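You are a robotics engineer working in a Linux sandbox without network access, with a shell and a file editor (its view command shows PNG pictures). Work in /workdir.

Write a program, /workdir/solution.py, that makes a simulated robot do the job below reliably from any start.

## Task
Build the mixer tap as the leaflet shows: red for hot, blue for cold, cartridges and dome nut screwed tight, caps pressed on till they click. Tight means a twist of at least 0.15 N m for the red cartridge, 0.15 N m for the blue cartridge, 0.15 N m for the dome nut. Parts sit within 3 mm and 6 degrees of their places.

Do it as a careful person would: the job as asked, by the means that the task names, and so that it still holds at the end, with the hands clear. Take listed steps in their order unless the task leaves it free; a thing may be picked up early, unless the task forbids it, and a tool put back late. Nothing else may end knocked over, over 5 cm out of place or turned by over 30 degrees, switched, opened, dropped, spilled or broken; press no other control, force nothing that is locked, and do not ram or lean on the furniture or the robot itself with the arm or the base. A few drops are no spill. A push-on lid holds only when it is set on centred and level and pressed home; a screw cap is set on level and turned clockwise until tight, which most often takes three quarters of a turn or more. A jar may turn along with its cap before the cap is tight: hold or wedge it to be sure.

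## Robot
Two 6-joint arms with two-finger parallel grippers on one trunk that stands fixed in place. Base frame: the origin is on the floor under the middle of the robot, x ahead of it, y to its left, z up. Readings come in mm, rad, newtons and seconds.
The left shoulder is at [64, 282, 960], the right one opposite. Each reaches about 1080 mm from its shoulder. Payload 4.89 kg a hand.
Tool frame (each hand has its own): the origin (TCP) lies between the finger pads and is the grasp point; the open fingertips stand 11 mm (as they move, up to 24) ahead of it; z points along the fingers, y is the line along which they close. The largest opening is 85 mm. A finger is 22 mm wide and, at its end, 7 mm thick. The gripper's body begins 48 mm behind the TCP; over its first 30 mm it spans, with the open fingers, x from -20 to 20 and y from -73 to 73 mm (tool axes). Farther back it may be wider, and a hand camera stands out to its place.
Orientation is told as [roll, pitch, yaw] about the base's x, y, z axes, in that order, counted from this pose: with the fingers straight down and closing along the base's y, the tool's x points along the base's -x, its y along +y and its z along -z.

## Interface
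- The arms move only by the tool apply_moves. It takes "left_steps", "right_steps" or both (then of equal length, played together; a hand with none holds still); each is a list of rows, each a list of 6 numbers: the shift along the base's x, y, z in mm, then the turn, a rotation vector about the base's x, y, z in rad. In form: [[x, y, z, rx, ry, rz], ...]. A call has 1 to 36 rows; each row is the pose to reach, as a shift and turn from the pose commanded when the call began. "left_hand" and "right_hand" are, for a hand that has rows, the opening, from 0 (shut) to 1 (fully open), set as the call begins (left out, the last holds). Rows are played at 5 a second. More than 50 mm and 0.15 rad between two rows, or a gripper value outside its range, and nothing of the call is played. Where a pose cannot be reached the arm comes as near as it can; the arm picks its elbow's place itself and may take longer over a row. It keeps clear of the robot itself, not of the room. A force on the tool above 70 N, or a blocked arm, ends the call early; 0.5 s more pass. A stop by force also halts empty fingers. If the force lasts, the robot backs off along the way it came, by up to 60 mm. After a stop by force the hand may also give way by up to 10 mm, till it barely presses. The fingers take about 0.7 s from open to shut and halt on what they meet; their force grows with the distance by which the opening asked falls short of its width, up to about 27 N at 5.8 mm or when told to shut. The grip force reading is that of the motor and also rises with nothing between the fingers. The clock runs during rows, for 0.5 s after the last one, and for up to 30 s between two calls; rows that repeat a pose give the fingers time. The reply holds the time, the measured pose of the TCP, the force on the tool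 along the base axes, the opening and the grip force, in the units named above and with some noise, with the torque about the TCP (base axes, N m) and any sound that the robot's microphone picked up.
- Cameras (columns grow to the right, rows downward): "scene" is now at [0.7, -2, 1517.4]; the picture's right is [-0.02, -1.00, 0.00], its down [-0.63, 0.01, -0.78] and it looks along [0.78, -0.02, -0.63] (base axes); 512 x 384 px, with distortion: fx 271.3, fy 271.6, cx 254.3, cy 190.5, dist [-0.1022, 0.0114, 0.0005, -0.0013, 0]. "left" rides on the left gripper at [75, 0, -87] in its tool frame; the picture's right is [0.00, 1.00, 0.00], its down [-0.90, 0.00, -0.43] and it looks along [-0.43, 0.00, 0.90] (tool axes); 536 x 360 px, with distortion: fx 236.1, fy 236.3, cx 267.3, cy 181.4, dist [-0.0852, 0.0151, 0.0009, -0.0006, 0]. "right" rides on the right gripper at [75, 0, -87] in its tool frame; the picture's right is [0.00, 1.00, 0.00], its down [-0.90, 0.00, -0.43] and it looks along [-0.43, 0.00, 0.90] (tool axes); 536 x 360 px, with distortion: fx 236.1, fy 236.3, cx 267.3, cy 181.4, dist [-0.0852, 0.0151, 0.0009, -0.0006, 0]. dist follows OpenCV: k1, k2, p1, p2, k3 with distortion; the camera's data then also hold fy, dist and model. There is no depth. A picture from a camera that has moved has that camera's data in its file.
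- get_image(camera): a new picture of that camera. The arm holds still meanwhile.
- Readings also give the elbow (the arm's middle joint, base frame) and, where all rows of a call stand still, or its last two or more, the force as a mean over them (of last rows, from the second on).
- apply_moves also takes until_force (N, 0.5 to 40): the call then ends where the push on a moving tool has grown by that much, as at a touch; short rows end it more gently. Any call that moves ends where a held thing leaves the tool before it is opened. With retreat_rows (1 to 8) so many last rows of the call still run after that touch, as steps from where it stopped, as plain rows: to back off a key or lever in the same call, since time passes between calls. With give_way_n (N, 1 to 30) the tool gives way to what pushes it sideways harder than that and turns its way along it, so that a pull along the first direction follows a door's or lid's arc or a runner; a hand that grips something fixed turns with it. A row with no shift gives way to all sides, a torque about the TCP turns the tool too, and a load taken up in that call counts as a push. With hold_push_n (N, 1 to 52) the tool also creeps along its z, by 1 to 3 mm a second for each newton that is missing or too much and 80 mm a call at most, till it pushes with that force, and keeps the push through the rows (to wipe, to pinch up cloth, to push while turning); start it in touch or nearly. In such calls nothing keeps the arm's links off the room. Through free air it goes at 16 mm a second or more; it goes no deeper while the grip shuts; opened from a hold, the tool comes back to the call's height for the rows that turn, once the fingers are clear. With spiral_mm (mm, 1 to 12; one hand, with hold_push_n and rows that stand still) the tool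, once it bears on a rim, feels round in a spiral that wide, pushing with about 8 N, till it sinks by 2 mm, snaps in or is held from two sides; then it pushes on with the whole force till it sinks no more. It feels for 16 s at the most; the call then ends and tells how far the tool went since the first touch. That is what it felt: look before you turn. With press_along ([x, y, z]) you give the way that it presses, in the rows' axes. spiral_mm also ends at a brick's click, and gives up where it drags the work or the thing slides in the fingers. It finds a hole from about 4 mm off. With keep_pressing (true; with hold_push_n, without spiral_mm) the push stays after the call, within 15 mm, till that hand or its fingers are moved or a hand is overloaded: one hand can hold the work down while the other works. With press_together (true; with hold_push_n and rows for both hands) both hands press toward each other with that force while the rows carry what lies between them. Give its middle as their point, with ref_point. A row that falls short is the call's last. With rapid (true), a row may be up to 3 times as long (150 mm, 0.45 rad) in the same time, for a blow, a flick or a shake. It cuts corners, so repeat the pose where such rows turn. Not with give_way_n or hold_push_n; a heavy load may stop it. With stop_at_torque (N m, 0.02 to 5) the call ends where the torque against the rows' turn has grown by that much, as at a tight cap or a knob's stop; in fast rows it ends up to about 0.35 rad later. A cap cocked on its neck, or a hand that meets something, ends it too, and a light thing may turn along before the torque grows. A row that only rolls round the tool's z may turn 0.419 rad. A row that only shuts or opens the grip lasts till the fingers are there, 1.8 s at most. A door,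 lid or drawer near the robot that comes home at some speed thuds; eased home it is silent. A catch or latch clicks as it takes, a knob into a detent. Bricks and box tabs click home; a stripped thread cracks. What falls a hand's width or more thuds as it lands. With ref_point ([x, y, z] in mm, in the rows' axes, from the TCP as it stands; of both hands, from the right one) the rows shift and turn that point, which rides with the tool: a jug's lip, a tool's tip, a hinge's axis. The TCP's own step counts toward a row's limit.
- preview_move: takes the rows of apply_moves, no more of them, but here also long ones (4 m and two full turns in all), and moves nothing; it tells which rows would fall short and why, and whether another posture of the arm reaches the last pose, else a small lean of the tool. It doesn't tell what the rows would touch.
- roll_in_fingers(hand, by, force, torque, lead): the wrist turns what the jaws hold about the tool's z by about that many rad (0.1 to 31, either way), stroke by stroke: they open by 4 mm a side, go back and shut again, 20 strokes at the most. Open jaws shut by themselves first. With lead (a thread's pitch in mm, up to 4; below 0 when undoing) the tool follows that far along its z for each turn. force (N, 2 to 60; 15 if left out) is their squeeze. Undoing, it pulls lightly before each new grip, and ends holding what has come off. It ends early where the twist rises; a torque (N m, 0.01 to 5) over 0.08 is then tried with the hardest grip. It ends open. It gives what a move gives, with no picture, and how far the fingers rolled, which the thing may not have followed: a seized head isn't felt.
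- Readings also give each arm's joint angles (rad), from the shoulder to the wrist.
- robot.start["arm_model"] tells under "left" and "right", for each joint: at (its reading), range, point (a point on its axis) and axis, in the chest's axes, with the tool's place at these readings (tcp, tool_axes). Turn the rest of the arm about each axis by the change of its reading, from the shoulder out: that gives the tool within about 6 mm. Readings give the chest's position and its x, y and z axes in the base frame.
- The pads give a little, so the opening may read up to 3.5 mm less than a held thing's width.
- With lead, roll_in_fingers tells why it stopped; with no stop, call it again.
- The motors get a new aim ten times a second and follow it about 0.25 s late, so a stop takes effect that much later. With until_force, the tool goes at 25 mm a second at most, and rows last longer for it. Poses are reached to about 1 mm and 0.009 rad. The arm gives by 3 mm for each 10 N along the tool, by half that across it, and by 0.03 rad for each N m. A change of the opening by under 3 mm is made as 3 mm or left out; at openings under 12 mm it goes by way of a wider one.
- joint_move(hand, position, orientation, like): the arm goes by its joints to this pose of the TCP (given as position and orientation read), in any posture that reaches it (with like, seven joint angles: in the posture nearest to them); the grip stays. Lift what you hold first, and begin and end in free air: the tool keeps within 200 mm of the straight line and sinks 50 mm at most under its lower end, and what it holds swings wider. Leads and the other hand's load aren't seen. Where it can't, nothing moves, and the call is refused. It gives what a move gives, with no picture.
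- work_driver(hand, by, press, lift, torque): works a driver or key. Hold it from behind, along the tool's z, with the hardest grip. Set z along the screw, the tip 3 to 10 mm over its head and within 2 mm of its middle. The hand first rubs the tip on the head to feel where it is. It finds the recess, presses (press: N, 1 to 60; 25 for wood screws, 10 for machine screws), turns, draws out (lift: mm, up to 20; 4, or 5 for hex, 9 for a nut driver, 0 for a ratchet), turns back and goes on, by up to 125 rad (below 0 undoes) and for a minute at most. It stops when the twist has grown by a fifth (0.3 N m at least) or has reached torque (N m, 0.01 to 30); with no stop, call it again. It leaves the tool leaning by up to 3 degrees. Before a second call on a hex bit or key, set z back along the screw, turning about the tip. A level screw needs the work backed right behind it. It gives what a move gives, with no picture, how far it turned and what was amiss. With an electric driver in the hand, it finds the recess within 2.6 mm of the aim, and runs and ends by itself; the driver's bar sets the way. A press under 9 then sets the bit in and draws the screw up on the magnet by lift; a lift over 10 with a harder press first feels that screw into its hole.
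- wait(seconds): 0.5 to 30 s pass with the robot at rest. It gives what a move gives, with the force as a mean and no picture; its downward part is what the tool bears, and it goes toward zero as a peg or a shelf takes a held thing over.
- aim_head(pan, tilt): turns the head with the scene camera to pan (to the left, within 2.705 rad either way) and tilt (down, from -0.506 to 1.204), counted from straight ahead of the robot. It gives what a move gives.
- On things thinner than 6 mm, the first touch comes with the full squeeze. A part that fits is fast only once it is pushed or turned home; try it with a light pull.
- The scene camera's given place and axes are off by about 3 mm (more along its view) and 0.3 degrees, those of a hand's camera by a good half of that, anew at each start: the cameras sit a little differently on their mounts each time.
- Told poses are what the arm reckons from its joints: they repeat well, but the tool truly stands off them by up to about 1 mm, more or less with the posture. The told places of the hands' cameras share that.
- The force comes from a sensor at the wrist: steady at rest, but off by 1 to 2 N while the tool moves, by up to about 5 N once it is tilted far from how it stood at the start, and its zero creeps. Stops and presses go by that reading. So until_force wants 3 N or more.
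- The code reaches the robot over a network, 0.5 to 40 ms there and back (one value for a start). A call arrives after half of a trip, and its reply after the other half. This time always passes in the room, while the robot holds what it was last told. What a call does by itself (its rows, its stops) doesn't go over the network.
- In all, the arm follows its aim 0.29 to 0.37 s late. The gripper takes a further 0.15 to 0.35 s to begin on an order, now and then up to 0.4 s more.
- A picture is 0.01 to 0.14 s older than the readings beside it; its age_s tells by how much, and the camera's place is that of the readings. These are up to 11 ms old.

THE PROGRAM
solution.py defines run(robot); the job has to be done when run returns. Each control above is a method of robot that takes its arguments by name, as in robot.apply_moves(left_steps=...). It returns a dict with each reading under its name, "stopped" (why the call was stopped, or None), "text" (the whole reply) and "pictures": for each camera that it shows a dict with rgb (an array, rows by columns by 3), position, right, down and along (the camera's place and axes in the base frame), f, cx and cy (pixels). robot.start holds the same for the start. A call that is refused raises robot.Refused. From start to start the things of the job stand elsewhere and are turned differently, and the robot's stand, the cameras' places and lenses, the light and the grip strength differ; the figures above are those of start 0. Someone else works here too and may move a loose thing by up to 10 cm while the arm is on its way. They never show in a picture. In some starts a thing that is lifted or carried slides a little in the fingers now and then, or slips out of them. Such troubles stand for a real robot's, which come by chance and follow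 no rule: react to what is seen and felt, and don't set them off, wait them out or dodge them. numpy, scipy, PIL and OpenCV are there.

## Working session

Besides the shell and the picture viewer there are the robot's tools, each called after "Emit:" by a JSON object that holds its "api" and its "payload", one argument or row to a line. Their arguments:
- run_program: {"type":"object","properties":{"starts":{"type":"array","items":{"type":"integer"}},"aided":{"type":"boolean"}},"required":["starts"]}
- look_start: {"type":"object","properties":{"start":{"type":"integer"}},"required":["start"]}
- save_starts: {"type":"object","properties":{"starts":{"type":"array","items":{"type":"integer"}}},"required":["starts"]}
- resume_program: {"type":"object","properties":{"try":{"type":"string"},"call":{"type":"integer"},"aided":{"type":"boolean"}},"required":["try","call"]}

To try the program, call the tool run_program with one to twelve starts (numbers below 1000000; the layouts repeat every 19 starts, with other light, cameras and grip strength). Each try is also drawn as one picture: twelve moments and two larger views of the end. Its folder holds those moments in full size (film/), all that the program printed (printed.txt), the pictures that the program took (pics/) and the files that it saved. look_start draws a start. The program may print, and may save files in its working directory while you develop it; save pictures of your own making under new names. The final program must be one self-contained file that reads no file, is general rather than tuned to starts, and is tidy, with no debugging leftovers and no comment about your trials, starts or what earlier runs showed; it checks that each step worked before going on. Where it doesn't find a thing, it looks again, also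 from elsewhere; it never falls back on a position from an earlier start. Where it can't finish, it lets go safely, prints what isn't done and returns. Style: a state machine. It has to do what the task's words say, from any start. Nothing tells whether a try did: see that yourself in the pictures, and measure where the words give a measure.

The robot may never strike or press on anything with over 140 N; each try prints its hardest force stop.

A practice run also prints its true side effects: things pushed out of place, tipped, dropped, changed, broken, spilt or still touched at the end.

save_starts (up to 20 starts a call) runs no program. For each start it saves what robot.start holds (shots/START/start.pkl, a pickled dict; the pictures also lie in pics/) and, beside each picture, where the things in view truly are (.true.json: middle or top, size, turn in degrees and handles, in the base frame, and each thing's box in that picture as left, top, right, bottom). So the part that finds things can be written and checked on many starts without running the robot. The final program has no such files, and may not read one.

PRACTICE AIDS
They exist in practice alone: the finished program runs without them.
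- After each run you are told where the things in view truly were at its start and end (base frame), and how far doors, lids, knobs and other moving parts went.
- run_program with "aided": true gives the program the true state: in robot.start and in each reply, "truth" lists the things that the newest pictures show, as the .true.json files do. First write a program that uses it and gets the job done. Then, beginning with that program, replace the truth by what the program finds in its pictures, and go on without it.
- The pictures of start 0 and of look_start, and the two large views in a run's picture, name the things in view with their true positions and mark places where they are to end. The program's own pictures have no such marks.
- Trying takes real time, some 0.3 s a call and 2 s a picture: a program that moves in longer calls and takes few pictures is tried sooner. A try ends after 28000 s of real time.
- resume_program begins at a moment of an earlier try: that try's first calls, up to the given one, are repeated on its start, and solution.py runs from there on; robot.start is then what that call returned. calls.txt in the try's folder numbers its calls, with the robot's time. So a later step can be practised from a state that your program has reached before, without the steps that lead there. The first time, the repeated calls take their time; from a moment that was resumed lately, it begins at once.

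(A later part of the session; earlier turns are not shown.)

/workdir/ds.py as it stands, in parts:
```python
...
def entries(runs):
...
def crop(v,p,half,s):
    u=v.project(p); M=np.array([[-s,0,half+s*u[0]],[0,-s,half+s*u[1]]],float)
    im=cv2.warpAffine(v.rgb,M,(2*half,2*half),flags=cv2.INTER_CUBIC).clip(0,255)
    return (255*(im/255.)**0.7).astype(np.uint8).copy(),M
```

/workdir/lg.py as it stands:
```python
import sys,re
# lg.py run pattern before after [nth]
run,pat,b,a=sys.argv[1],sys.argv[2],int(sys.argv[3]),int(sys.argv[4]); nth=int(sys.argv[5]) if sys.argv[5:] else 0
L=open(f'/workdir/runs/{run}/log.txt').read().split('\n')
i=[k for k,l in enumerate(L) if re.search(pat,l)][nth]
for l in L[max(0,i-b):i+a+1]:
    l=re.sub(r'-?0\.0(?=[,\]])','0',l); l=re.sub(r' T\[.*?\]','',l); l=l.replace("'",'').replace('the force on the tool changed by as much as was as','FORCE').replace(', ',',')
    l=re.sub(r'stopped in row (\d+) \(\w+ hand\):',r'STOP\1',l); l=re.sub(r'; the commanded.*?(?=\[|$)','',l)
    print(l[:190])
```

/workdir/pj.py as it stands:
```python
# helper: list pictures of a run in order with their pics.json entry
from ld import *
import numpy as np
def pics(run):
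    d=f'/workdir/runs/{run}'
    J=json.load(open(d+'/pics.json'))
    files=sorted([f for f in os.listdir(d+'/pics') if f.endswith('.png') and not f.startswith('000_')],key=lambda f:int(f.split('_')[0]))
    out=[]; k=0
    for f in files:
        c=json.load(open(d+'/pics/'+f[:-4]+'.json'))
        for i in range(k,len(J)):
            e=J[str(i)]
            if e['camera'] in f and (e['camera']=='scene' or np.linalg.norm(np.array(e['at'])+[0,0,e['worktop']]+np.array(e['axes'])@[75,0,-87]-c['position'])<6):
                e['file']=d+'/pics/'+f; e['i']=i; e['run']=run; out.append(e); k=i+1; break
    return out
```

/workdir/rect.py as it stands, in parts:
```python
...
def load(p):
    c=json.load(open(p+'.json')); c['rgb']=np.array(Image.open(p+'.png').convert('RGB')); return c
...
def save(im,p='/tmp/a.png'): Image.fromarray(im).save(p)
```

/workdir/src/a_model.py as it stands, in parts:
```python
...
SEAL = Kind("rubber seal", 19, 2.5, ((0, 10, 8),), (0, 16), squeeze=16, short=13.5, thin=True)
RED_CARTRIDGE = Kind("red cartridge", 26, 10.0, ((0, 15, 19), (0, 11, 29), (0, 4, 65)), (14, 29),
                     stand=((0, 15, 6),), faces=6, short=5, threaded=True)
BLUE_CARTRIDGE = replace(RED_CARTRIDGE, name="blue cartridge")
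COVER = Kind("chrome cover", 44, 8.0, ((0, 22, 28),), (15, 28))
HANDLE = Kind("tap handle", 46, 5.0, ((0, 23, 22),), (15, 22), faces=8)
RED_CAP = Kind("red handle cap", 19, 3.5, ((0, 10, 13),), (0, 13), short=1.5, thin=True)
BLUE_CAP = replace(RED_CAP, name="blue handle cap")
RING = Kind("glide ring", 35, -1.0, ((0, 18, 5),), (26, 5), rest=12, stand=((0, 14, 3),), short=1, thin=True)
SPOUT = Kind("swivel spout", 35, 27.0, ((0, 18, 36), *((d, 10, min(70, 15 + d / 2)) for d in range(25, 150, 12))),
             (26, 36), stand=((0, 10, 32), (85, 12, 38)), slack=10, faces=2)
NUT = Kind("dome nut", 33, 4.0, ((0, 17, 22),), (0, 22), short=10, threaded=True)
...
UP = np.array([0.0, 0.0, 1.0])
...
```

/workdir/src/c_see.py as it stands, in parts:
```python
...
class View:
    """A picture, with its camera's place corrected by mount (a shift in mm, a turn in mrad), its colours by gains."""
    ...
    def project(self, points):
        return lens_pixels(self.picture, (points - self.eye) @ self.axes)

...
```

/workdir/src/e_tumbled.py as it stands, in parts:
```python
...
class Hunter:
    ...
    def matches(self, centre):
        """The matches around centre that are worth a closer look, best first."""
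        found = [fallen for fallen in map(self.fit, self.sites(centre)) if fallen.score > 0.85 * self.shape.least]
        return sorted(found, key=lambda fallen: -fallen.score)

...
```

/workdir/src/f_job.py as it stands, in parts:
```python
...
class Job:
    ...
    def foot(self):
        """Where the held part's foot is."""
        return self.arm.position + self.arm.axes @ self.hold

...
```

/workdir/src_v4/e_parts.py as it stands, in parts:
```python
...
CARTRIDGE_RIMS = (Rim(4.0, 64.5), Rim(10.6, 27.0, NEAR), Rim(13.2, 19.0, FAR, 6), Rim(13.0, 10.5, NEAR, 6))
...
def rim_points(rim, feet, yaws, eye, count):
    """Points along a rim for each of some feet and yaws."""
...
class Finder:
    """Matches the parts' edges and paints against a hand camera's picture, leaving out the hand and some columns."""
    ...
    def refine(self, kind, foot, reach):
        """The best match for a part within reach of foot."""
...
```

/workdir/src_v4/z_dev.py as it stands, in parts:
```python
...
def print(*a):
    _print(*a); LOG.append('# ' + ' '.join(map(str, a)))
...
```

Emit:
{"api": "run_program", "payload": {
  "starts": [70,72,73,75]
}}

```text
start 70: the program ran to its end; ended at 1352 s after 577 calls; force stops 0; side effects: none; picture: runs/028_start70/film.png
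truly, at the start (base frame, mm): mixer body middle [812.0, -28.0, 912.0], turned -93.0 degrees; rubber seal middle [725.0, -195.0, 868.0], turned 180.0 degrees; chrome cover middle [732.0, 306.0, 878.0], turned 180.0 degrees; tap handle middle [822.0, 306.0, 875.0], turned 180.0 degrees; glide ring middle [785.0, -200.0, 874.0], turned 180.0 degrees; rubber seal middle [725.0, -250.0, 868.0], turned 180.0 degrees; chrome cover middle [732.0, 146.0, 878.0], turned 180.0 degrees; tap handle middle [822.0, 146.0, 875.0], turned 180.0 degrees; glide ring middle [785.0, -270.0, 874.0], turned 180.0 degrees; swivel spout middle [845.0, -299.0, 899.0], turned 180.0 degrees; red cartridge middle [822.0, 226.0, 897.0], turned 180.0 degrees; red handle cap middle [725.0, -365.0, 870.0], turned 180.0 degrees; blue cartridge middle [732.0, 226.0, 897.0], turned 180.0 degrees; blue handle cap middle [725.0, -310.0, 870.0], turned 180.0 degrees; dome nut middle [785.0, -340.0, 875.0], turned 180.0 degrees; teal tray middle [790.0, -280.0, 881.0], turned -90.0 degrees
truly, at the end (base frame, mm): mixer body middle [811.0, -28.0, 912.0], turned -93.0 degrees; chrome cover middle [841.0, -105.0, 924.0], turned 144.0 degrees; tap handle middle [851.0, 45.0, 949.0], turned 178.0 degrees; glide ring middle [847.0, -30.0, 909.0], turned -144.0 degrees; chrome cover middle [851.0, 45.0, 924.0], turned 161.0 degrees; tap handle middle [842.0, -106.0, 949.0], turned 132.0 degrees; swivel spout middle [780.0, -26.0, 944.0], turned -94.0 degrees; red cartridge middle [851.0, 44.0, 936.0], turned 78.0 degrees; red handle cap middle [851.0, 44.0, 967.0], turned -148.0 degrees; blue cartridge middle [842.0, -105.0, 936.0], turned 166.0 degrees; blue handle cap middle [842.0, -105.0, 967.0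], turned 172.0 degrees; dome nut middle [846.0, -31.0, 964.0], turned -156.0 degrees; kitchen scale middle [800.0, 480.0, 869.0], turned -90.0 degrees
truly, parts that move: kitchen scale tare button slides from 0 (shut) to 2 (open) mm: -0 at the start, -0 to -0 on the way, -0 at the end
Step 14, dome nut: it slipped out of the fingers
The tap is built.

start 72: the program ran to its end; ended at 1181 s after 507 calls; force stops 0; side effects: none; picture: runs/028_start72/film.png
truly, at the start (base frame, mm): mixer body middle [734.0, -41.0, 912.0], turned 175.0 degrees; rubber seal middle [672.0, -220.0, 868.0], turned 179.0 degrees; chrome cover middle [682.0, 312.0, 878.0], turned -180.0 degrees; tap handle middle [772.0, 312.0, 875.0], turned -180.0 degrees; glide ring middle [732.0, -226.0, 874.0], turned 179.0 degrees; rubber seal middle [671.0, -275.0, 868.0], turned 179.0 degrees; chrome cover middle [682.0, 152.0, 878.0], turned -180.0 degrees; tap handle middle [772.0, 152.0, 875.0], turned -180.0 degrees; glide ring middle [731.0, -296.0, 874.0], turned 179.0 degrees; swivel spout middle [791.0, -326.0, 899.0], turned 179.0 degrees; red cartridge middle [772.0, 232.0, 897.0], turned -180.0 degrees; red handle cap middle [670.0, -390.0, 870.0], turned 179.0 degrees; blue cartridge middle [682.0, 232.0, 897.0], turned -180.0 degrees; blue handle cap middle [671.0, -335.0, 870.0], turned 179.0 degrees; dome nut middle [730.0, -366.0, 875.0], turned 179.0 degrees; teal tray middle [736.0, -306.0, 881.0], turned -91.0 degrees
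truly, at the end (base frame, mm): mixer body middle [734.0, -41.0, 912.0], turned 175.0 degrees; chrome cover middle [656.0, -71.0, 924.0], turned 150.0 degrees; tap handle middle [806.0, -82.0, 949.0], turned 175.0 degrees; glide ring middle [731.0, -76.0, 950.0], turned -111.0 degrees; chrome cover middle [806.0, -83.0, 924.0], turned 160.0 degrees; tap handle middle [656.0, -71.0, 949.0], turned 130.0 degrees; glide ring middle [731.0, -77.0, 909.0], turned -162.0 degrees; swivel spout middle [737.0, -10.0, 944.0], turned 175.0 degrees; blue cartridge middle [656.0, -70.0, 936.0], turned 127.0 degrees; blue handle cap middle [656.0, -70.0, 967.0], turned -161.0 degrees; dome nut middle [731.0, -76.0, 964.0], turned -145.0 degrees; kitchen scale middle [750.0, 480.0, 869.0], turned -90.0 degrees; teal tray middle [736.0, -306.0, 881.0], turned -91.0 degrees; green tray middle [727.0, 232.0, 866.0], turned -90.0 degrees; potato middle [710.0, 690.0, 886.0], turned 180.0 degrees
truly, parts that move: kitchen scale tare button slides from 0 (shut) to 2 (open) mm: -0 at the start, -0 to -0 on the way, -0 at the end; top drawer slides from 0 (shut) to 515 (open) mm: -0 at the start, -0 to -0 on the way, -0 at the end
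The tap is built.

start 73: the program ran to its end; ended at 1178 s after 511 calls; force stops 0; side effects: none; picture: runs/028_start73/film.png
truly, at the start (base frame, mm): mixer body middle [784.0, -61.0, 912.0], turned -93.0 degrees; rubber seal middle [725.0, -275.0, 868.0], turned 179.0 degrees; chrome cover middle [744.0, 277.0, 878.0], turned 177.0 degrees; tap handle middle [834.0, 272.0, 875.0], turned 177.0 degrees; glide ring middle [785.0, -281.0, 874.0], turned 179.0 degrees; rubber seal middle [723.0, -330.0, 868.0], turned 179.0 degrees; chrome cover middle [736.0, 117.0, 878.0], turned 177.0 degrees; tap handle middle [826.0, 112.0, 875.0], turned 177.0 degrees; glide ring middle [783.0, -351.0, 874.0], turned 179.0 degrees; swivel spout middle [842.0, -382.0, 899.0], turned 179.0 degrees; red cartridge middle [830.0, 192.0, 897.0], turned 177.0 degrees; red handle cap middle [721.0, -445.0, 870.0], turned 179.0 degrees; blue cartridge middle [740.0, 197.0, 897.0], turned 177.0 degrees; dome nut middle [781.0, -421.0, 875.0], turned 179.0 degrees; kitchen scale tare button middle [714.0, 375.0, 879.0], slid to -0.0 (shut 0.0, open 2.0); green tray middle [785.0, 195.0, 866.0], turned -93.0 degrees
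truly, at the end (base frame, mm): mixer body middle [784.0, -61.0, 912.0], turned -93.0 degrees; chrome cover middle [815.0, -138.0, 924.0], turned 127.0 degrees; tap handle middle [823.0, 12.0, 949.0], turned 178.0 degrees; chrome cover middle [824.0, 12.0, 924.0], turned 157.0 degrees; tap handle middle [815.0, -138.0, 949.0], turned 141.0 degrees; glide ring middle [820.0, -62.0, 909.0], turned -121.0 degrees; swivel spout middle [753.0, -58.0, 944.0], turned -94.0 degrees; red cartridge middle [823.0, 12.0, 936.0], turned -165.0 degrees; red handle cap middle [823.0, 12.0, 967.0], turned -146.0 degrees; blue cartridge middle [815.0, -137.0, 936.0], turned 168.0 degrees; blue handle cap middle [815.0, -137.0, 967.0], turned -157.0 degrees; dome nut middle [819.0, -62.0, 964.0], turned 127.0 degrees; kitchen scale middle [800.0, 430.0, 869.0], turned -90.0 degrees; teal tray middle [788.0, -362.0, 881.0], turned -91.0 degrees; potato middle [760.0, 640.0, 886.0], turned 180.0 degrees
truly, parts that move: kitchen scale tare button slides from 0 (shut) to 2 (open) mm: -0 at the start, -0 to -0 on the way, -0 at the end; top drawer slides from 0 (shut) to 515 (open) mm: -0 at the start, -0 to -0 on the way, -0 at the end
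Step 7, tap handle: it is not there on a closer look
The tap is built.

start 75: the program ran to its end; ended at 2751 s after 855 calls; force stops 0; side effects: none; picture: runs/028_start75/film.png
truly, at the start (base frame, mm): mixer body middle [812.0, -16.0, 912.0], turned -93.0 degrees; rubber seal middle [719.0, -192.0, 868.0], turned 179.0 degrees; chrome cover middle [745.0, 320.0, 878.0], turned -180.0 degrees; tap handle middle [835.0, 320.0, 875.0], turned -180.0 degrees; glide ring middle [779.0, -198.0, 874.0], turned 179.0 degrees; rubber seal middle [718.0, -247.0, 868.0], turned 179.0 degrees; chrome cover middle [745.0, 160.0, 878.0], turned -180.0 degrees; tap handle middle [835.0, 160.0, 875.0], turned -180.0 degrees; glide ring middle [777.0, -268.0, 874.0], turned 179.0 degrees; swivel spout middle [837.0, -298.0, 899.0], turned 179.0 degrees; red cartridge middle [835.0, 240.0, 897.0], turned 180.0 degrees; red handle cap middle [716.0, -362.0, 870.0], turned 179.0 degrees; blue cartridge middle [745.0, 240.0, 897.0], turned 180.0 degrees; blue handle cap middle [717.0, -307.0, 870.0], turned 179.0 degrees; dome nut middle [776.0, -338.0, 875.0], turned 179.0 degrees; kitchen scale tare button middle [714.0, 425.0, 879.0], slid to -0.0 (shut 0.0, open 2.0)
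truly, at the end (base frame, mm): mixer body middle [812.0, -16.0, 912.0], turned -93.0 degrees; chrome cover middle [745.0, 320.0, 878.0], turned 180.0 degrees; tap handle middle [835.0, 320.0, 875.0], turned 180.0 degrees; glide ring middle [779.0, -198.0, 874.0], turned 179.0 degrees; rubber seal middle [843.0, -92.0, 898.0], turned -171.0 degrees; chrome cover middle [745.0, 160.0, 878.0], turned 180.0 degrees; tap handle middle [835.0, 160.0, 875.0], turned 180.0 degrees; glide ring middle [777.0, -268.0, 874.0], turned 179.0 degrees; swivel spout middle [837.0, -298.0, 899.0], turned 179.0 degrees; red cartridge middle [851.0, 57.0, 936.0], turned -163.0 degrees; red handle cap middle [716.0, -362.0, 870.0], turned 179.0 degrees; blue cartridge middle [827.0, -88.0, 916.0], turned -121.0 degrees; blue handle cap middle [717.0, -307.0, 870.0], turned 179.0 degrees; dome nut middle [776.0, -338.0, 875.0], turned 179.0 degrees; kitchen scale middle [800.0, 480.0, 869.0], turned -90.0 degrees; teal tray middle [782.0, -278.0, 881.0], turned -91.0 degrees
truly, parts that move: kitchen scale tare button slides from 0 (shut) to 2 (open) mm: -0 at the start, -0 to -0 on the way, -0 at the end
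Step 4, blue cartridge: it is not tight yet
Step 4, blue cartridge: it is not tight yet
Step 4, blue cartridge: it is not tight yet
Step 4, blue cartridge: it is not tight yet
Step 4, blue cartridge: it is not tight yet
Step 4, blue cartridge: it is not tight yet
Step 4, blue cartridge: it is not tight yet
Step 4, blue cartridge: it is not tight yet
Step 4, blue cartridge: it is not tight yet
Step 4, blue cartridge: it is not tight yet
Step 4, blue cartridge: it is not tight yet
Step 4, blue cartridge: it is not tight yet
Step 4, blue cartridge: it is not tight yet
Not done: blue cartridge, chrome cover, chrome cover, tap handle, tap handle, red handle cap, blue handle cap, glide ring, swivel spout, glide ring, dome nut
```

```bash
cd /workdir && python lg.py 028_start75 "== choose 3" 0 62
```

```text
== choose 3 blue cartridge
== sight 3 blue cartridge
142 t334.1 l 4r [-62.2,-103.0,-0.2,-0.1,-0.1,-0.2]  > [797.3,-51.7,1016.5] [0.007,-0.246,-0.522] F[0.2,0.2,0.4] w13.9  
143 pic #31 
== approach 3 blue cartridge
144 t336.6 l 9r [-58.4,285.9,0.1,0,0,1.0] {left_hand: 0.49} > [739.6,234.5,1016.6] [0,-0.248,0.506] F[-1.0,0,0.3] w42.0  
145 pic #32 
146 t339.6 l 2r [-0.3,-0.6,0.1,0,0,0]  > [738.5,234.2,1016.8] [0,-0.248,0.541] F[-1.0,0.7,0.3] w42.0  
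147 t342.7 l 12r [0.1,-0.1,-50.7,0,0,0] {until_force: 6} > [738.6,234.3,966.0] [0,-0.248,0.541] F[-0.2,-0.2,0.4] w42.0  
148 pic #33 
149 t344.5 l 4r [-2.9,-4.0,-3.1,0,0,0.3]  > [735.8,230.2,963.0] [-0.004,-0.247,0.843] F[-0.8,0.6,0.3] w42.0  
   left yaw 7.12 tilt 14 foot [740.6 235.1   4. ] 0.17
== grip 3 blue cartridge
150 t348.9 l 18r [0,-0.1,-63.9,0,0,0] {until_force: 6} > [736.3,229.6,899.4] [-0.004,-0.247,0.843] F[-0.5,0,0.4] w42.0  
151 t350.8 l 1r [0,0,0,0,0,0] {left_hand: 0.0} > [736.1,229.3,899.5] [0.002,-0.241,0.842] F[-2.0,-1.2,0.7] w27.6  
152 t352.5 l 5r [-0.1,0,11.9,0,0,0] {until_force: 8} > [736.3,229.7,911.3] [0.004,-0.242,0.842] F[-0.7,0.5,-1.0] w27.1  
== carry 3 blue cartridge
153 t354.6 l 7r [0.5,-0.1,105.7,0,0,0]  > [736.2,230,1016.7] [0.004,-0.242,0.842] F[0.2,0.5,-1.6] w27.1  
154 t357.6 l 11r [100.4,-320.8,0,0,0,-1.4]  > [836.6,-90.8,1016.0] [0.005,-0.242,-0.527] F[0.4,0.8,0.1] w27.1  
155 pic #34 
== lower 3 blue cartridge
156 t361.1 l 14r [0,0,-61.1,0,0,0] {until_force: 5} > [836.8,-90.6,955.7] [0.005,-0.242,-0.525] F[-0.1,0,-0.3] w27.1  
157 t363.9 l 14r [0,0,-18.5,0,0,0] {until_force: 5} > [837.0,-90.6,945.5] [0.005,-0.244,-0.525] F[-0.1,0,1.8] w27.1 STOP11 FORCEked; the  
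== seat 3 blue cartridge
   [0.4 0.6 1.5]
158 t381.1 l 4r [0,0,0,0,0,0] {hold_push_n: 10,spiral_mm: 4} > [836.4,-88.7,944.6] [-0.003,-0.256,-0.581] F[1.1,-2.4,7.4] w25.9  [the left tool went since the first touch: [-0.4,1.9,-1.0]]
159 t382.1 l 1r [0,0,2.8,0,0,0]  > [836.4,-87.6,944.8] [-0.004,-0.251,-0.581] F[1.2,-0.8,4.0] w25.9  
== start_thread 3 blue cartridge
160 t385.6 l 10r [5.0,2.0,-0.1,0,0,-0.8] {stop_at_torque: 0.13} > [841.6,-84.2,944.9] [0.009,-0.234,-1.379] F[-0.1,0.5,3.2] w25.9  
161 t387.3 l 1r [0,0,0,0,0,0] {left_hand: 0.49} > [841.6,-84.2,944.8] [0.009,-0.234,-1.38] F[0,-0.3,0] w42.5  
== screw 3 blue cartridge
162 t389.5 l 6r [-18.3,8.7,72.1,0,0,0]  > [823.4,-75.6,1014.7] [0.003,-0.224,-1.379] F[0.5,0.5,0.1] w42.5  
163 t393.4 l 16r [-373.4,495.6,105.6,0.2,0.2,1.4]  > [449.4,419.8,1120.1] [0.002,0.004,0.002] F[0,0.6,-0.8] w42.5  
164 t396.9 r 14r [393.4,324.9,-103.2,0,0,0.3]  > [842.6,-94.7,1016.5] [0,-0.002,0.244] F[-0.9,0,0.2] w0.0  
165 pic #35 
166 t398.1 r 2r [0.7,3.4,0.1,0,0,0] {right_hand: 0.49} > [843.4,-91.1,1016.9] [0,-0.001,0.251] F[-0.1,-0.2,0.8] w42.5  
167 t402.8 r 20r [0.1,-0.1,-74.6,0,0,0] {until_force: 6} > [843.5,-91.8,942.2] [0.002,-0.001,0.251] F[-0.3,0.4,0.8] w42.5  
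168 t407.5 r 20r [0,0,0,0,0,2.6]  > [843.8,-91.3,941.9] [0.002,-0.004,2.808] F[-0.5,0.9,0.1] w42.5  
169 t409.7 r 1r [0,0,0,0,0,0] {right_hand: 0.0} > [843.8,-92.0,943.4] [0.002,-0.002,2.808] F[-0.8,-1.7,2.4] w33.1  
170 t418.6 r 30r [0,0,-0.6,0,0,-3.0] {stop_at_torque: 0.13} > [844.2,-91.9,943.4] [0,-0.005,-0.194] F[1.9,-1.5,4.2] w33.1  
171 t424.9 r 26r [0,0,-0.6,0,0,-2.5] {stop_at_torque: 0.13} > [843.6,-92.1,943.2] [-0.002,-0.002,-2.678] F[-3.0,-1.0,5.1] w33.1  
172 t426.5 r 1r [0,0,0,0,0,0] {right_hand: 0.49} > [843.6,-92.1,943.1] [-0.004,-0.002,-2.679] F[-0.4,0.2,1.0] w42.5  
173 t431.4 r 21r [0,0,0,0,0,2.9]  > [844.2,-91.1,941.0] [0.003,0.001,0.256] F[-0.2,0,0.5] w42.5  
174 t435.7 r 18r [0,0,0,0,0,2.3]  > [844.2,-91.4,940.8] [0.002,0.001,2.557] F[0.1,0.2,0.5] w42.5  
175 t437.7 r 1r [0,0,0,0,0,0] {right_hand: 0.0} > [844.0,-91.7,941.6] [0.002,0.003,2.557] F[0.5,-1.0,2.4] w26.4  
176 t444.4 r 30r [-0.1,0,-0.7,0,0,-3.0] {stop_at_torque: 0.13} > [843.4,-91.7,941.4] [0,0.004,-0.442] F[-0.2,-1.7,2.2] w26.4  
177 t449.9 r 24r [0,0,-0.5,0,0,-2.2] {stop_at_torque: 0.13} > [843.2,-92.1,941.3] [0.002,0.002,-2.677] F[-2.0,-2.3,3.6] w26.4  
178 t451.6 r 1r [0,0,0,0,0,0] {right_hand: 0.49} > [843.1,-92.2,941.3] [0.002,0.002,-2.677] F[0.4,0.2,1.0] w42.5  
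179 t456.5 r 21r [0,0,0,0,0,2.9]  > [843.9,-91.8,941.3] [0,-0.002,0.265] F[-1.3,0.2,2.8] w42.5  
180 t460.9 r 18r [0,0,0,0,0,2.3]  > [843.9,-91.7,939.4] [0.003,-0.002,2.559] F[0.1,0.4,0.2] w42.5  
181 t462.8 r 1r [0,0,0,0,0,0] {right_hand: 0.0} > [843.9,-91.7,939.5] [0.003,0,2.559] F[0,0.3,0] w31.9  
182 t469.9 r 30r [0,0.1,-0.7,0,0,-3.0] {stop_at_torque: 0.13} > [843.7,-92.2,940.1] [-0.003,0.002,-0.44] F[-0.4,-2.5,2.6] w31.9  
183 t475.4 r 24r [0,0,-0.5,0,0,-2.2] {stop_at_torque: 0.13} > [842.8,-91.2,939.6] [-0.001,0,-2.676] F[-2.8,0.6,3.4] w31.9  
184 t476.5 r 1r [0,0,0,0,0,0] {right_hand: 0.49} > [844.2,-91.1,938.7] [-0.001,0,-2.676] F[0.1,-0.1,0.5] w41.5  
185 t481.6 r 21r [0,0,0,0,0,2.9]  > [844.0,-91.1,940.1] [0.002,0,0.262] F[-0.2,0.9,2.7] w42.0  
186 t485.9 r 18r [0,0,0,0,0,2.3]  > [843.6,-91.3,938.7] [0.002,0.002,2.559] F[-0.8,0.3,0.6] w42.0  
187 t487.9 r 1r [0,0,0,0,0,0] {right_hand: 0.0} > [843.8,-91.6,939.3] [0.002,0.003,2.557] F[-0.3,-0.1,3.1] w32.4  
188 t494.8 r 30r [0,0,-0.8,0,0,-3.0] {stop_at_torque: 0.13} > [843.8,-91.9,938.9] [-0.002,-0.005,-0.436] F[-0.1,-1.0,3.9] w32.4  
189 t500.3 r 24r [0,0,-0.3,0,0,-2.2] {stop_at_torque: 0.13} > [843.5,-92.4,938.4] [0,0.002,-2.679] F[0.8,-2.7,3.6] w32.4  
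190 t502.4 r 1r [0,0,0,0,0,0] {right_hand: 0.49} > [843.6,-92.4,938.5] [0,0.002,-2.681] F[-0.2,1.0,0.4] w42.0  
191 t507.3 r 21r [0,0,0,0,0,2.9]  > [843.7,-91.4,938.1] [-0.002,0.002,0.263] F[-0.2,-0.4,0.1] w42.0  
192 t511.6 r 18r [0,0,0,0,0,2.3]  > [844.2,-91.3,937.5] [-0.005,0.003,2.551] F[0.3,0.8,1.5] w42.0  
193 t513.6 r 1r [0,0,0,0,0,0] {right_hand: 0.0} > [843.8,-91.9,939.0] [0,0.002,2.555] F[-1.3,-0.5,3.0] w32.4  
```

```bash
cd /workdir && python lg.py 028_start70 "== choose 3" 0 48
```

```text
== choose 3 blue cartridge
152 t349.2 l 15r [-410.6,377.7,103.6,0,0.1,0.3]  > [449.7,419.8,1121.0] [0.004,-0.005,-0.003] F[1.2,-0.9,0.1] w14.5  
== sight 3 blue cartridge
153 t352.5 r 13r [386.4,314.6,-103.6,0,-0.2,0.2]  > [835.9,-105.0,1016.6] [0.002,-0.243,0.174] F[0.2,-0.5,0.5] w0.0  
154 pic #31 
== approach 3 blue cartridge
155 t355.3 r 10r [-109.7,328.5,0,0,0,0.3] {right_hand: 0.49} > [726.3,223.2,1016.3] [0.002,-0.244,0.506] F[-0.2,-0.1,-0.3] w42.1  
156 pic #32 
157 t358.4 r 2r [-2.6,0.5,0.1,0,0,0.1]  > [724.2,223.0,1016.6] [0.002,-0.246,0.557] F[0.1,0.3,0.3] w42.1  
158 t361.4 r 12r [-0.1,0.1,-50.7,0,0,0] {until_force: 6} > [724.0,223.5,966.4] [0.004,-0.246,0.557] F[-0.2,0.2,0.8] w42.1  
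159 pic #33 
160 t362.9 r 2r [-0.2,-1.7,-2.5,0,0,-0.1]  > [723.8,221.7,963.3] [0.004,-0.244,0.506] F[-0.3,0.1,0.6] w42.1  
   right yaw 6.79 tilt 14 foot [729.9 225.3   4. ] 0.23
== grip 3 blue cartridge
161 t367.1 r 18r [0,0,-64.5,0,0,0] {until_force: 6} > [723.3,222.0,898.6] [0.004,-0.244,0.506] F[-0.2,0,0.7] w42.1  
162 t368.6 r 1r [0,0,0,0,0,0] {right_hand: 0.0} > [723.3,221.8,898.7] [0,-0.243,0.508] F[-0.2,0.4,0.7] w26.0  
163 t370.3 r 5r [0.1,0,12.1,0,0,0] {until_force: 8} > [723.9,221.9,911.2] [0,-0.243,0.508] F[0.1,0.6,-0.8] w26.0  
== carry 3 blue cartridge
164 t372.4 r 7r [0.3,0,105.7,0,0,0]  > [723.7,222.2,1016.3] [0,-0.243,0.508] F[-0.1,-0.1,-0.9] w26.0  
165 t375.1 r 10r [109.8,-328.4,0.1,0,0,-0.3]  > [834.2,-106.9,1017.0] [-0.007,-0.241,0.176] F[-0.4,0.3,-0.6] w26.0  
166 pic #34 
== lower 3 blue cartridge
167 t378.7 r 14r [-0.1,0.1,-62.0,0,0,0] {until_force: 5} > [834.2,-106.5,955.0] [-0.007,-0.241,0.176] F[0,-0.1,0.1] w26.0  
168 t381.4 r 14r [0,0,-18.5,0,0,0] {until_force: 5} > [833.8,-106.4,942.2] [-0.007,-0.241,0.176] F[0.1,-0.3,1.1] w26.0 STOP11 FORCEked; the 
== seat 3 blue cartridge
   [ 0.  -0.2 -1. ]
== start_thread 3 blue cartridge
169 t388.5 r 22r [9.2,8.6,-0.5,0,0,-2.0] {stop_at_torque: 0.13} > [844.2,-96.7,941.9] [0.009,-0.239,-1.82] F[7.1,5.8,-0.3] w26.0  
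170 t390.6 r 1r [0,0,0,0,0,0] {right_hand: 0.49} > [844.3,-96.7,941.9] [0.009,-0.239,-1.822] F[-0.2,-0.2,0.3] w42.3  
== screw 3 blue cartridge
171 t392.9 r 6r [-18.7,-4.9,74.9,0,0,0]  > [824.3,-102.9,1016.7] [0.009,-0.239,-1.822] F[0.4,-0.4,0.1] w42.3  
172 t397.0 r 17r [16.8,-2.2,-0.1,0.2,0.2,2.0]  > [840.5,-104.5,1016.7] [-0.005,-0.005,0.204] F[-0.5,-0.2,0.2] w42.3  
173 pic #35 
174 t398.1 r 2r [0.1,-0.5,-0.1,0,0,0] {right_hand: 0.49} > [841.6,-105.5,1016.6] [-0.005,-0.005,0.202] F[-0.2,0.3,0.2] w42.3  
175 t403.0 r 21r [-0.2,0.1,-75.9,0,0,0] {until_force: 6} > [841.2,-105.2,940.9] [-0.003,0.004,0.194] F[0.1,0.4,0.8] w42.3  
176 t407.1 r 17r [0,0,0,0,0,2.2]  > [841.2,-105.1,940.7] [-0.002,0.003,2.37] F[0.2,0.1,0.5] w42.3  
177 t408.6 r 1r [0,0,0,0,0,0] {right_hand: 0.0} > [841.6,-104.7,940.9] [-0.004,0.003,2.37] F[2.0,1.6,0.7] w26.0  
178 t415.6 r 30r [-0.1,0,-0.7,0,0,-3.0] {stop_at_torque: 0.13} > [842.5,-105.4,939.9] [0,-0.005,-0.632] F[3.2,1.6,0.7] w26.0  
179 t420.7 r 22r [0,0,-0.5,0,0,-2.1] {stop_at_torque: 0.13} > [841.8,-105.4,939.6] [0.002,-0.002,-2.726] F[4.8,1.5,1.2] w26.0  
180 t422.4 r 1r [0,0,0,0,0,0] {right_hand: 0.49} > [841.8,-105.3,939.6] [0.002,-0.003,-2.726] F[0.1,0.3,0.8] w42.3  
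181 t427.3 r 21r [0,0,0,0,0,2.9]  > [840.9,-104.9,939.3] [0.002,0,0.211] F[0,0.3,0.4] w42.3  
182 t431.6 r 18r [0,0,0,0,0,2.3]  > [841.0,-105.3,939.1] [0.004,-0.002,2.508] F[0.1,0.1,0.4] w42.3  
183 t433.6 r 1r [0,0,0,0,0,0] {right_hand: 0.0} > [841.6,-104.5,939.4] [0.002,-0.002,2.506] F[2.1,1.9,0.3] w26.0  
184 t440.2 r 30r [0,0,-0.6,0,0,-3.0] {stop_at_torque: 0.13} > [842.7,-105.6,938.5] [0,-0.004,-0.487] F[6.0,1.2,0.5] w26.0  
185 t445.8 r 24r [0,0,-0.5,0,0,-2.2] {stop_at_torque: 0.13} > [841.3,-105.6,938.2] [0.002,-0.002,-2.726] F[-0.2,0.2,0.7] w26.0  
186 t447.0 r 1r [0,0,0,0,0,0] {right_hand: 0.49} > [841.3,-105.6,938.2] [0.002,-0.002,-2.726] F[0.1,-0.1,0.8] w42.3  
187 t451.9 r 21r [0,0,0,0,0,2.9]  > [841.1,-105.3,938.6] [0,-0.002,0.209] F[-0.1,-0.2,0] w42.3  
188 t456.2 r 18r [0,0,0,0,0,2.3]  > [841.2,-105.1,938.5] [0.002,-0.002,2.51] F[-0.2,0.6,0.2] w42.3  
189 t457.5 r 1r [0,0,0,0,0,0] {right_hand: 0.0} > [841.6,-104.7,938.4] [0.002,-0.002,2.51] F[1.1,0.5,0.3] w26.0  
```

```bash
cd /workdir && cat t_look.py | head -50; cat > ld.py <<'E'
import json, glob, os, sys, pickle, numpy as np, cv2
from PIL import Image
src=''.join(open(f).read() for f in sorted(glob.glob('/workdir/src/[a-y]_*.py')))
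exec(compile(src,'sol','exec'))
KINDS = {k.name: k for k in (SEAL, RED_CARTRIDGE, BLUE_CARTRIDGE, COVER, HANDLE, RED_CAP, BLUE_CAP, RING, SPOUT, NUT)}
def load_run(run):
    d=f'/workdir/runs/{run}'
    P=json.load(open(d+'/pics.json'))
    fs=sorted([f for f in glob.glob(d+'/pics/*.png') if not os.path.basename(f).startswith('000_')], key=lambda f:int(os.path.basename(f).split('_')[0]))
    return [dict(P[str(i)],file=f) for i,f in enumerate(fs) if str(i) in P]
def view_of(p):
    j=json.load(open(p['file'][:-4]+'.json'))
    j=dict(j); j['rgb']=np.array(Image.open(p['file']).convert('RGB'))
    return View(j,p['worktop'],np.array(p['mount']),np.array(p['gains']))
E
ls runs/028_start75/pics | head -20; cat runs/028_start75/pics/007_left.json
```

```text
from lk import *
R=[L for L in records(sys.argv[1].split(',')) if any(a in L['name'] for a in sys.argv[2].split(','))]
if len(sys.argv)>3: exec(sys.argv[3])
def one(i):
    L=R[i]; k=L['kind']; V=[view_of(e) for e in L['E']]; H=Hunter(k,V,L['room']); f=H.fit(np.array(L['lead']))
    c=f.middle+f.axis*(k.height/2-H.shape.middle); t=min(L['T'],key=lambda t:math.dist(t['c'],c),default=None)
    tilt=math.degrees(math.acos(f.axis[2])); err=math.dist(t['c'],c) if t else 999; tt=t['tilt'] if t else 0
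    if k in(SEAL,RING): tilt,tt=min(tilt,180-tilt),min(tt,180-tt)
    ims=[draw(H,f,v,c,2.0) for v in V[:5:2]]; im=np.hstack(ims+[ims[0]*0]*(3-len(ims))); cv2.putText(im,f"{L['run'][1:3]}/{L['run'][-2:]} {k.name[:8]} s{f.score:.2f} t{tt}>{tilt:.0f} e{err:.0f}",(2,12),0,.45,(255,255,0),1)
    return k.name,f.score,err,tilt,tt,len(V),L['run'],c,im
with Pool(2) as P: O=P.map(one,range(len(R)))
show=[]
for n in sorted({o[0] for o in O}):
    A=[o for o in O if o[0]==n]; true=sorted([o for o in A if o[2]<10],key=lambda o:o[1]); false=sorted([o for o in A if o[2]>=10],key=lambda o:-o[1])
    print(n,'least',SHAPES[KINDS[n]].least,'\n  true',len(true),' '.join(f"{o[1]:.2f}(t{o[4]}"+(f">{o[3]:.0f}" if abs(o[3]-o[4])>8 else '')+(f" e{o[2]:.0f}" if o[2]>3.5 else '')+')' for j,o in enumerate(true) if j<8 or abs(o[3]-o[4])>12 or o[2]>3.5),'\n  false',len(false),' '.join(f"{o[1]:.2f}(n{o[5]} z{o[7][2]:.0f})" for o in false[:8]))
    show+=[o[-1] for o in false[:3] if o[1]>0.8*SHAPES[KINDS[n]].least]+[o[-1] for o in true if abs(o[3]-o[4])>15 or o[2]>4 or o[1]<SHAPES[KINDS[n]].least]
show=show[:24]
while len(show)%3 or not show: show.append(O[0][-1]*0)
Image.fromarray(np.vstack([np.hstack(show[i:i+3]) for i in range(0,len(show),3)])).save('pics/t.png')
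000_left.json
000_left.png
000_right.json
000_right.png
000_scene.json
000_scene.png
005_scene.json
005_scene.png
008_left.json
008_left.png
010_left.json
010_left.png
013_left.json
013_left.png
015_left.json
015_left.png
018_left.json
018_left.png
028_right.json
028_right.pngcat: runs/028_start75/pics/007_left.json: No such file or directory
```

```bash
cd /workdir && cat runs/028_start75/pics/008_left.json; echo; cat lk.py | head -40; ls *.py; ls runs | tr '\n' ' '
```

```text
{"position": [833.9, -13.4, 1111.2], "right": [0.2566, -0.9666, -0.0035], "down": [-0.8718, -0.233, 0.4309], "along": [-0.4173, -0.1075, -0.9024], "f": 236.1, "cx": 267.3, "cy": 181.4, "fy": 236.3, "dist": [-0.0852, 0.0151, 0.0009, -0.0006, 0], "model": "radial", "age_s": 0.055}
from ds import *
import sys,time,pickle
from multiprocessing import Pool
from PIL import Image
exec(src('e'))
def records(prefixes,key='looks'):
    out=[]
    for r in RUNS:
        if r[:3] not in prefixes: continue
        S=json.load(open(f'/workdir/runs/{r}/sum.json')); P=pics(r)
        for L in S.get(key,[]):
            E=P[L['pics'][0]:L['pics'][1]]
            if not E: continue
            for e in E: e['worktop2']=e['worktop']
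            e=E[0]; L['E']=E; L['run']=r; L['kind']=KINDS[L['name']]
            L['room']=Room([tuple(c) for c in L['cols']],Body(*e['body']).plate,[Slab(np.array(t[:3]),t[3],TRAY_LENGTH,TRAY_DEPTH) for t in e['trays']],np.mean([t[0] for t in e['trays']])+LEAFLET_FOOT)
            known=[np.array(f) for n,f,y,s in e['loose'] if n==L['name']]
            T={tuple(t['centre']):t for x in E for t in x['truth'] or [] if t['name']==L['name']}
            L['T']=[dict(t,c=np.array(t['centre'])-860*UP) for t in T.values() if all(apart(t['centre'],k)>4 or t['tilt']>3 for k in known)]
            out.append(L)
    return out
def draw(H,f,v,c,s,half=75):
    im,M=crop(v,c,half,s); mid=f.middle
    sight=unit(v.eye-mid); side=unit(np.cross(f.axis,sight)); fr=np.array([np.cross(side,f.axis),side,f.axis])
    px=v.project(mid+H.dashes[int(round(math.acos(sight@f.axis)/SLANTS[1]))].mean(1)@fr)
    for p in px@M[:,:2].T+M[:,2]: cv2.circle(im,(int(p[0]+.5),int(p[1]+.5)),1,(255,0,255),-1)
    return im
ba.py
ba2.py
chk.py
core.py
cstat.py
dr.py
ds.py
exp_head.py
final_v1.py
geo.py
h.py
hk.py
hook_drop.py
hook_real.py
hook_rec.py
hook_spout.py
ld.py
lg.py
lib0.py
lk.py
mos.py
pj.py
plan19.py
plan_any.py
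reach.py
rect.py
rims.py
rl.py
rs.py
slides.py
solution.py
sub.py
sum.py
t_bore.py
t_close.py
t_coarse.py
t_drops.py
t_fine.py
t_fit.py
t_hand.py
t_look.py
t_mask.py
t_nut.py
t_nutview.py
t_parts.py
t_right.py
t_sites.py
t_tune.py
tr8.py
v1.py
002_start0 003_start1 004_start8 005_start8 006_start8 007_start8 008_start8 009_start8 010_start8 011_start8 012_start13 012_start2 013_start0 013_start1 013_start14 013_start3 013_start4 013_start5 014_start0 014_start14 014_start2 014_start3 015_start1 015_start15 015_start7 016_start20 016_start21 016_start22 016_start23 016_start24 016_start25 016_start26 016_start27 016_start28 016_start29 017_start0 017_start13 017_start2 017_start3 017_start7 017_start8 018_start22 018_start23 018_start24 018_start4 018_start7 019_start22 019_start23 019_start24 019_start4 020_start22 020_start24 020_start4 020_start7 021_start30 021_start31 021_start32 021_start33 021_start34 021_start35 021_start36 021_start37 022_start20 022_start21 022_start22 022_start24 022_start25 022_start27 022_start28 022_start29 022_start30 022_start32 023_start30 023_start32 023_start34 023_start35 023_start36 023_start37 024_start31 024_start33 024_start38 024_start39 024_start40 024_start41 024_start42 024_start43 025_start44 025_start45 025_start46 025_start47 025_start48 025_start49 025_start50 025_start51 025_start52 025_start53 025_start54 025_start55 026_start56 026_start57 026_start58 026_start59 026_start60 026_start61 026_start62 026_start63 026_start64 026_start65 026_start66 026_start67 027_start68 027_start69 027_start70 027_start71 027_start72 027_start73 027_start74 027_start75 027_start76 027_start77 027_start78 027_start79 028_start70 028_start72 028_start73 028_start75 
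```

```bash
cd /workdir && cat ds.py; rm ld.py; cat t_close.py | head -40; grep -h " yaw .* tilt .* foot " runs/02[568]*/log.txt | wc -l
```

```text
# data set of pictures with truth
from pj import *
exec(src('abcd'))
KINDS = {k.name: k for k in (SEAL, RED_CARTRIDGE, BLUE_CARTRIDGE, COVER, HANDLE, RED_CAP, BLUE_CAP, RING, SPOUT, NUT)}
def truth_parts(truth,KINDS=KINDS):
    out = []
    for t in truth or []:
        if t['name'] in KINDS:
            k = KINDS[t['name']]; y = math.radians(t.get('yaw', 0)); p = at_height(t['centre'], t['foot_top_z'][0] - 860)
            if k.name=='swivel spout': y -= math.pi / 2; p -= 66 * heading(y); p[2] += 1
            if abs(p[2] - k.rest) < 2: p[2] = k.rest
            q=Part(k, p, y); q.tilt=t.get('tilt',0); out.append(q)
    return out
def entries(runs):
    out=[]
    for r in runs:
        P=[e for e in pics(r) if e['camera']!='scene']
        cal={}
        for e in P:
            if e['state']!='survey' or any(e['mount']): cal[e['camera']]=(e['mount'],e['worktop'])
        for e in P:
            if e['camera'] in cal: e['mount'],e['worktop2']=cal[e['camera']]; out.append(e)
    return out
def view_of(e,V=View): return V(load(e["file"]),e["worktop2"],np.array(e["mount"]),np.array(e.get("gains",[1,1,1])))
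RUNS=sorted(r for r in os.listdir('/workdir/runs') if r[:3]>='013' and os.path.exists(f'/workdir/runs/{r}/pics.json'))
def crop(v,p,half,s):
    u=v.project(p); M=np.array([[-s,0,half+s*u[0]],[0,-s,half+s*u[1]]],float)
    im=cv2.warpAffine(v.rgb,M,(2*half,2*half),flags=cv2.INTER_CUBIC).clip(0,255)
    return (255*(im/255.)**0.7).astype(np.uint8).copy(),M
from ds import *
import re,sys
exec(src('e'))
from PIL import Image
tiles=[]
for r in [r for r in RUNS if r[:3] in sys.argv[1:]]:
    L=open(f'runs/{r}/log.txt').read().split('\n')
    E={e['i']:e for e in entries([r])}
    for k,l in enumerate(L):
        if 'closer look' in l or 'not where it was' in l:
            m=re.search(r'pic #(\d+)',L[k-1]); e=E[int(m.group(1))]; kind=LEAFLET[e['done']].kind
            T=[p for p in truth_parts(e['truth']) if p.kind is kind]
            tcp=np.array(e['at']); v=view_of(e)
            if not T: print(r,l,'no truth'); continue
            t=min(T,key=lambda p:apart(p.foot,tcp))
            B=[x for x in e['loose'] if x[0]==kind.name]; b=min(B,key=lambda x:apart(x[1],tcp))
            F=Finder(v,e['w']); f=F.refine(kind,t.foot,2)
            ground=np.median(F.ground(kind,f.foot[None]),axis=1,keepdims=True)
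            sh=[float(test(F.colours(rim,f.foot[None]),ground).mean()) for rim,test in LOOKS[kind].paints.items()]
            print(r,e['i'],l[2:60],'| tilt',t.tilt,'believed-true',(np.array(b[1])-t.foot).round(1),'score',round(f.score,2),'paint',np.round(sh,2))
            tiles.append(crop(v,t.foot+10*UP,100,2.5 if 'closer' in l else 5)[0])
while len(tiles)%6: tiles.append(tiles[0]*0)
Image.fromarray(np.vstack([np.hstack(tiles[i:i+6]) for i in range(0,len(tiles),6)])).save('pics/t.png')
389
```

```bash
cd /workdir && export OMP_NUM_THREADS=1 OPENBLAS_NUM_THREADS=1; cat pj.py; python - <<'E'
from ds import *
exec(src('e'))
from PIL import Image
tiles=[]
for r,true in (('028_start75',(745,240,4.)),('028_start70',(732,226,4.)),('028_start73',(740,197,4.))):
    E=[e for e in entries([r]) if e['done']==3 and e['state']=='approach' or (e['state']=='survey' and e['camera']=='left')]
    row=[]
    for e in E[:3]:
        v=view_of(e); F=Finder(v,e['w']); k=BLUE_CARTRIDGE
        ms=F.matches(k,np.array(true),10,0.1,0.3)
        t=F.refine(k,np.array(true),1.5)
        print(r,e['i'],e['state'],'near truth',t.foot.round(1),round(t.score,2),round(math.degrees(t.yaw)),[(m.foot.round(1).tolist(),round(m.score,2),round(math.degrees(m.yaw))) for m in ms], [ (np.round(f,1).tolist(),round(s,2)) for n,f,y,s in e['loose'] if n==k.name])
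        im,M=crop(v,np.array(true)+30*UP,170,3.5)
        for rim in CARTRIDGE_RIMS:
            px=v.project(rim_points(rim,np.array(true)[None],0.0 if True else None,v.eye,40)[0])
            for p in px@M[:,:2].T+M[:,2]: cv2.circle(im,(int(p[0]+.5),int(p[1]+.5)),1,(255,0,255),-1)
        row.append(im)
    tiles.append(np.hstack(row))
Image.fromarray(np.vstack(tiles)).save('pics/t.png')
E
```

```text
# helper: list pictures of a run in order with their pics.json entry
from ld import *
import numpy as np
def pics(run):
    d=f'/workdir/runs/{run}'
    J=json.load(open(d+'/pics.json'))
    files=sorted([f for f in os.listdir(d+'/pics') if f.endswith('.png') and not f.startswith('000_')],key=lambda f:int(f.split('_')[0]))
    out=[]; k=0
    for f in files:
        c=json.load(open(d+'/pics/'+f[:-4]+'.json'))
        for i in range(k,len(J)):
            e=J[str(i)]
            if e['camera'] in f and (e['camera']=='scene' or np.linalg.norm(np.array(e['at'])+[0,0,e['worktop']]+np.array(e['axes'])@[75,0,-87]-c['position'])<6):
                e['file']=d+'/pics/'+f; e['i']=i; e['run']=run; out.append(e); k=i+1; break
    return outTraceback (most recent call last):
  File "<stdin>", line 1, in <module>
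  File "/workdir/ds.py", line 2, in <module>
    from pj import *
  File "/workdir/pj.py", line 2, in <module>
    from ld import *
ModuleNotFoundError: No module named 'ld'
```

View /workdir/pics/t.png

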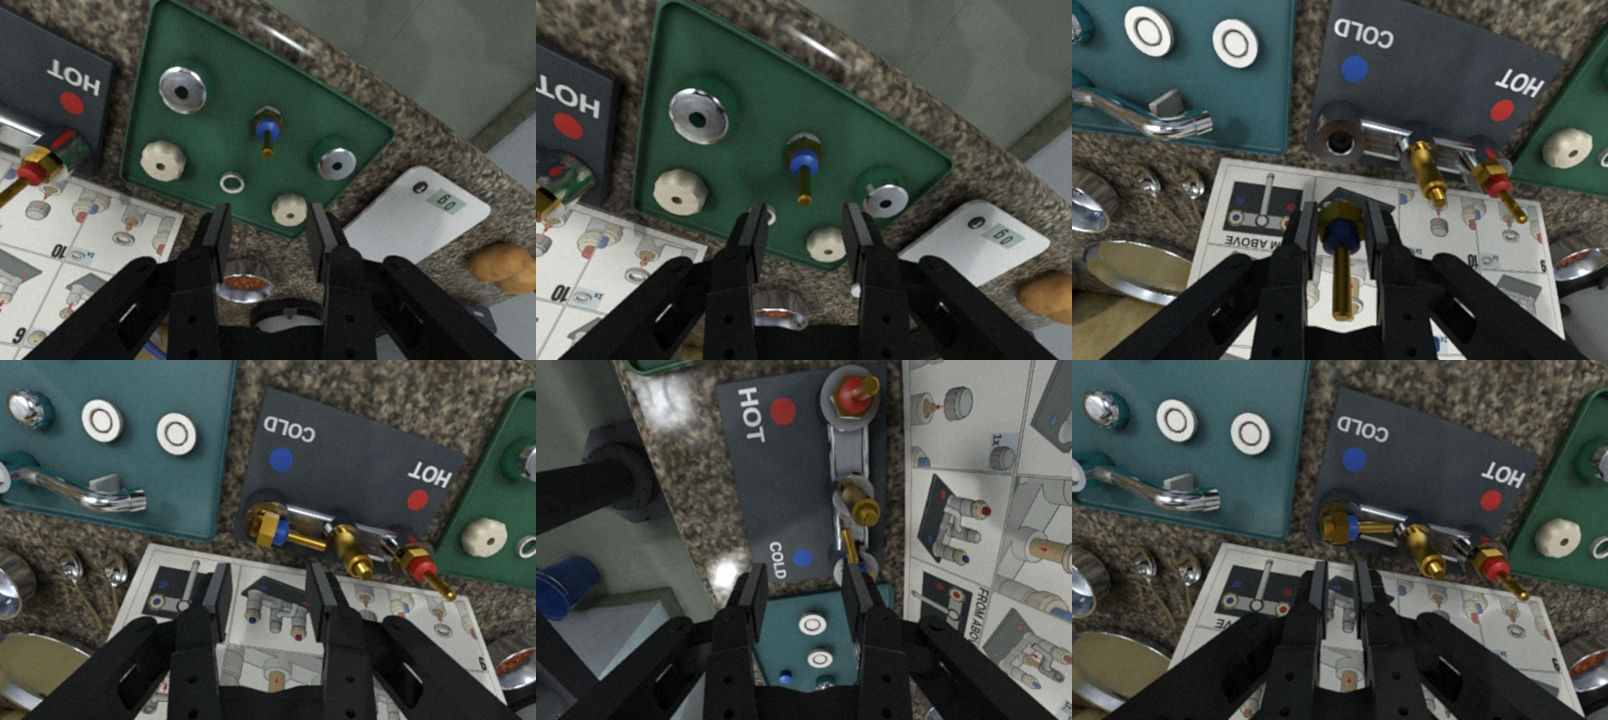

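```bash
cd /workdir && export OMP_NUM_THREADS=1 OPENBLAS_NUM_THREADS=1; ls __pycache__ 2>/dev/null; cat > ld.py <<'E'
import json, glob, os, sys, pickle, math, numpy as np, cv2
from PIL import Image
def src(letters):
    return ''.join(open(f).read() for f in sorted(glob.glob('/workdir/src/[a-y]_*.py')) if os.path.basename(f)[0] in letters)
def load(f):
    j=json.load(open(f[:-4]+'.json')); j['rgb']=np.array(Image.open(f).convert('RGB')); return j
E
cat > t_c1.py <<'E'
from ds import *
exec(src('e'))
from PIL import Image
tiles=[]
for r,true in (('028_start75',(745,240,4.)),('028_start70',(732,226,4.)),('028_start73',(740,197,4.))):
    E=[e for e in entries([r]) if e['done']==3 and e['state']=='approach' or (e['state']=='survey' and e['camera']=='left')]
    row=[]
    for e in E[:3]:
        v=view_of(e); F=Finder(v,e['w']); k=BLUE_CARTRIDGE
        ms=F.matches(k,np.array(true),10,0.1,0.3)
        t=F.refine(k,np.array(true),1.5)
        print(r,e['i'],e['state'],'near truth',t.foot.round(1),round(t.score,2),round(math.degrees(t.yaw)),[(m.foot.round(1).tolist(),round(m.score,2),round(math.degrees(m.yaw))) for m in ms], [ (np.round(f,1).tolist(),round(s,2)) for n,f,y,s in e['loose'] if n==k.name])
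        im,M=crop(v,np.array(true)+30*UP,170,3.5)
        for rim in CARTRIDGE_RIMS:
            px=v.project(rim_points(rim,np.array(true)[None],0.0 if True else None,v.eye,30)[0])
            for p in px@M[:,:2].T+M[:,2]: cv2.circle(im,(int(p[0]+.5),int(p[1]+.5)),1,(255,0,255),-1)
        row.append(im)
    tiles.append(np.hstack(row))
Image.fromarray(np.vstack(tiles)).save('pics/t.png')
E
python t_c1.py
```

```text
solution.cpython-313.pyc
028_start75 12 survey near truth [745.3 238.1   4. ] 0.42 0 [([745.4, 238.0, 4.0], np.float64(0.42), 1)] []
028_start75 32 approach near truth [744.9 237.5   4. ] 0.29 1 [([745.0, 237.6, 4.0], np.float64(0.29), 1)] [([745.0, 237.9, 4.0], 0.38)]
028_start75 33 approach near truth [744.1 238.3   4. ] 0.22 59 [([744.4, 238.2, 4.0], np.float64(0.22), 59)] [([744.8, 237.5, 4.0], 0.29)]
028_start70 12 survey near truth [732.3 227.7   4. ] 0.38 0 [([732.4, 227.8, 4.0], np.float64(0.38), 1)] []
028_start70 32 approach near truth [730.1 225.5   4. ] 0.24 55 [([730.2, 225.2, 4.0], np.float64(0.25), 57)] [([732.7, 226.5, 4.0], 0.37)]
028_start70 33 approach near truth [730.3 227.3   4. ] 0.19 24 [([729.8, 225.4, 4.0], np.float64(0.23), 59)] [([729.9, 227.3, 4.0], 0.24)]
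028_start73 12 survey near truth [740.3 196.1   4. ] 0.42 59 [([740.2, 196.2, 4.0], np.float64(0.42), 58)] []
028_start73 31 approach near truth [740.3 196.7   4. ] 0.27 56 [([740.6, 196.6, 4.0], np.float64(0.27), 55)] [([739.8, 195.6, 4.0], 0.37)]
028_start73 32 approach near truth [739.9 196.7   4. ] 0.26 59 [([740.0, 197.2, 4.0], np.float64(0.26), 58)] [([740.5, 196.8, 4.0], 0.27)]
```

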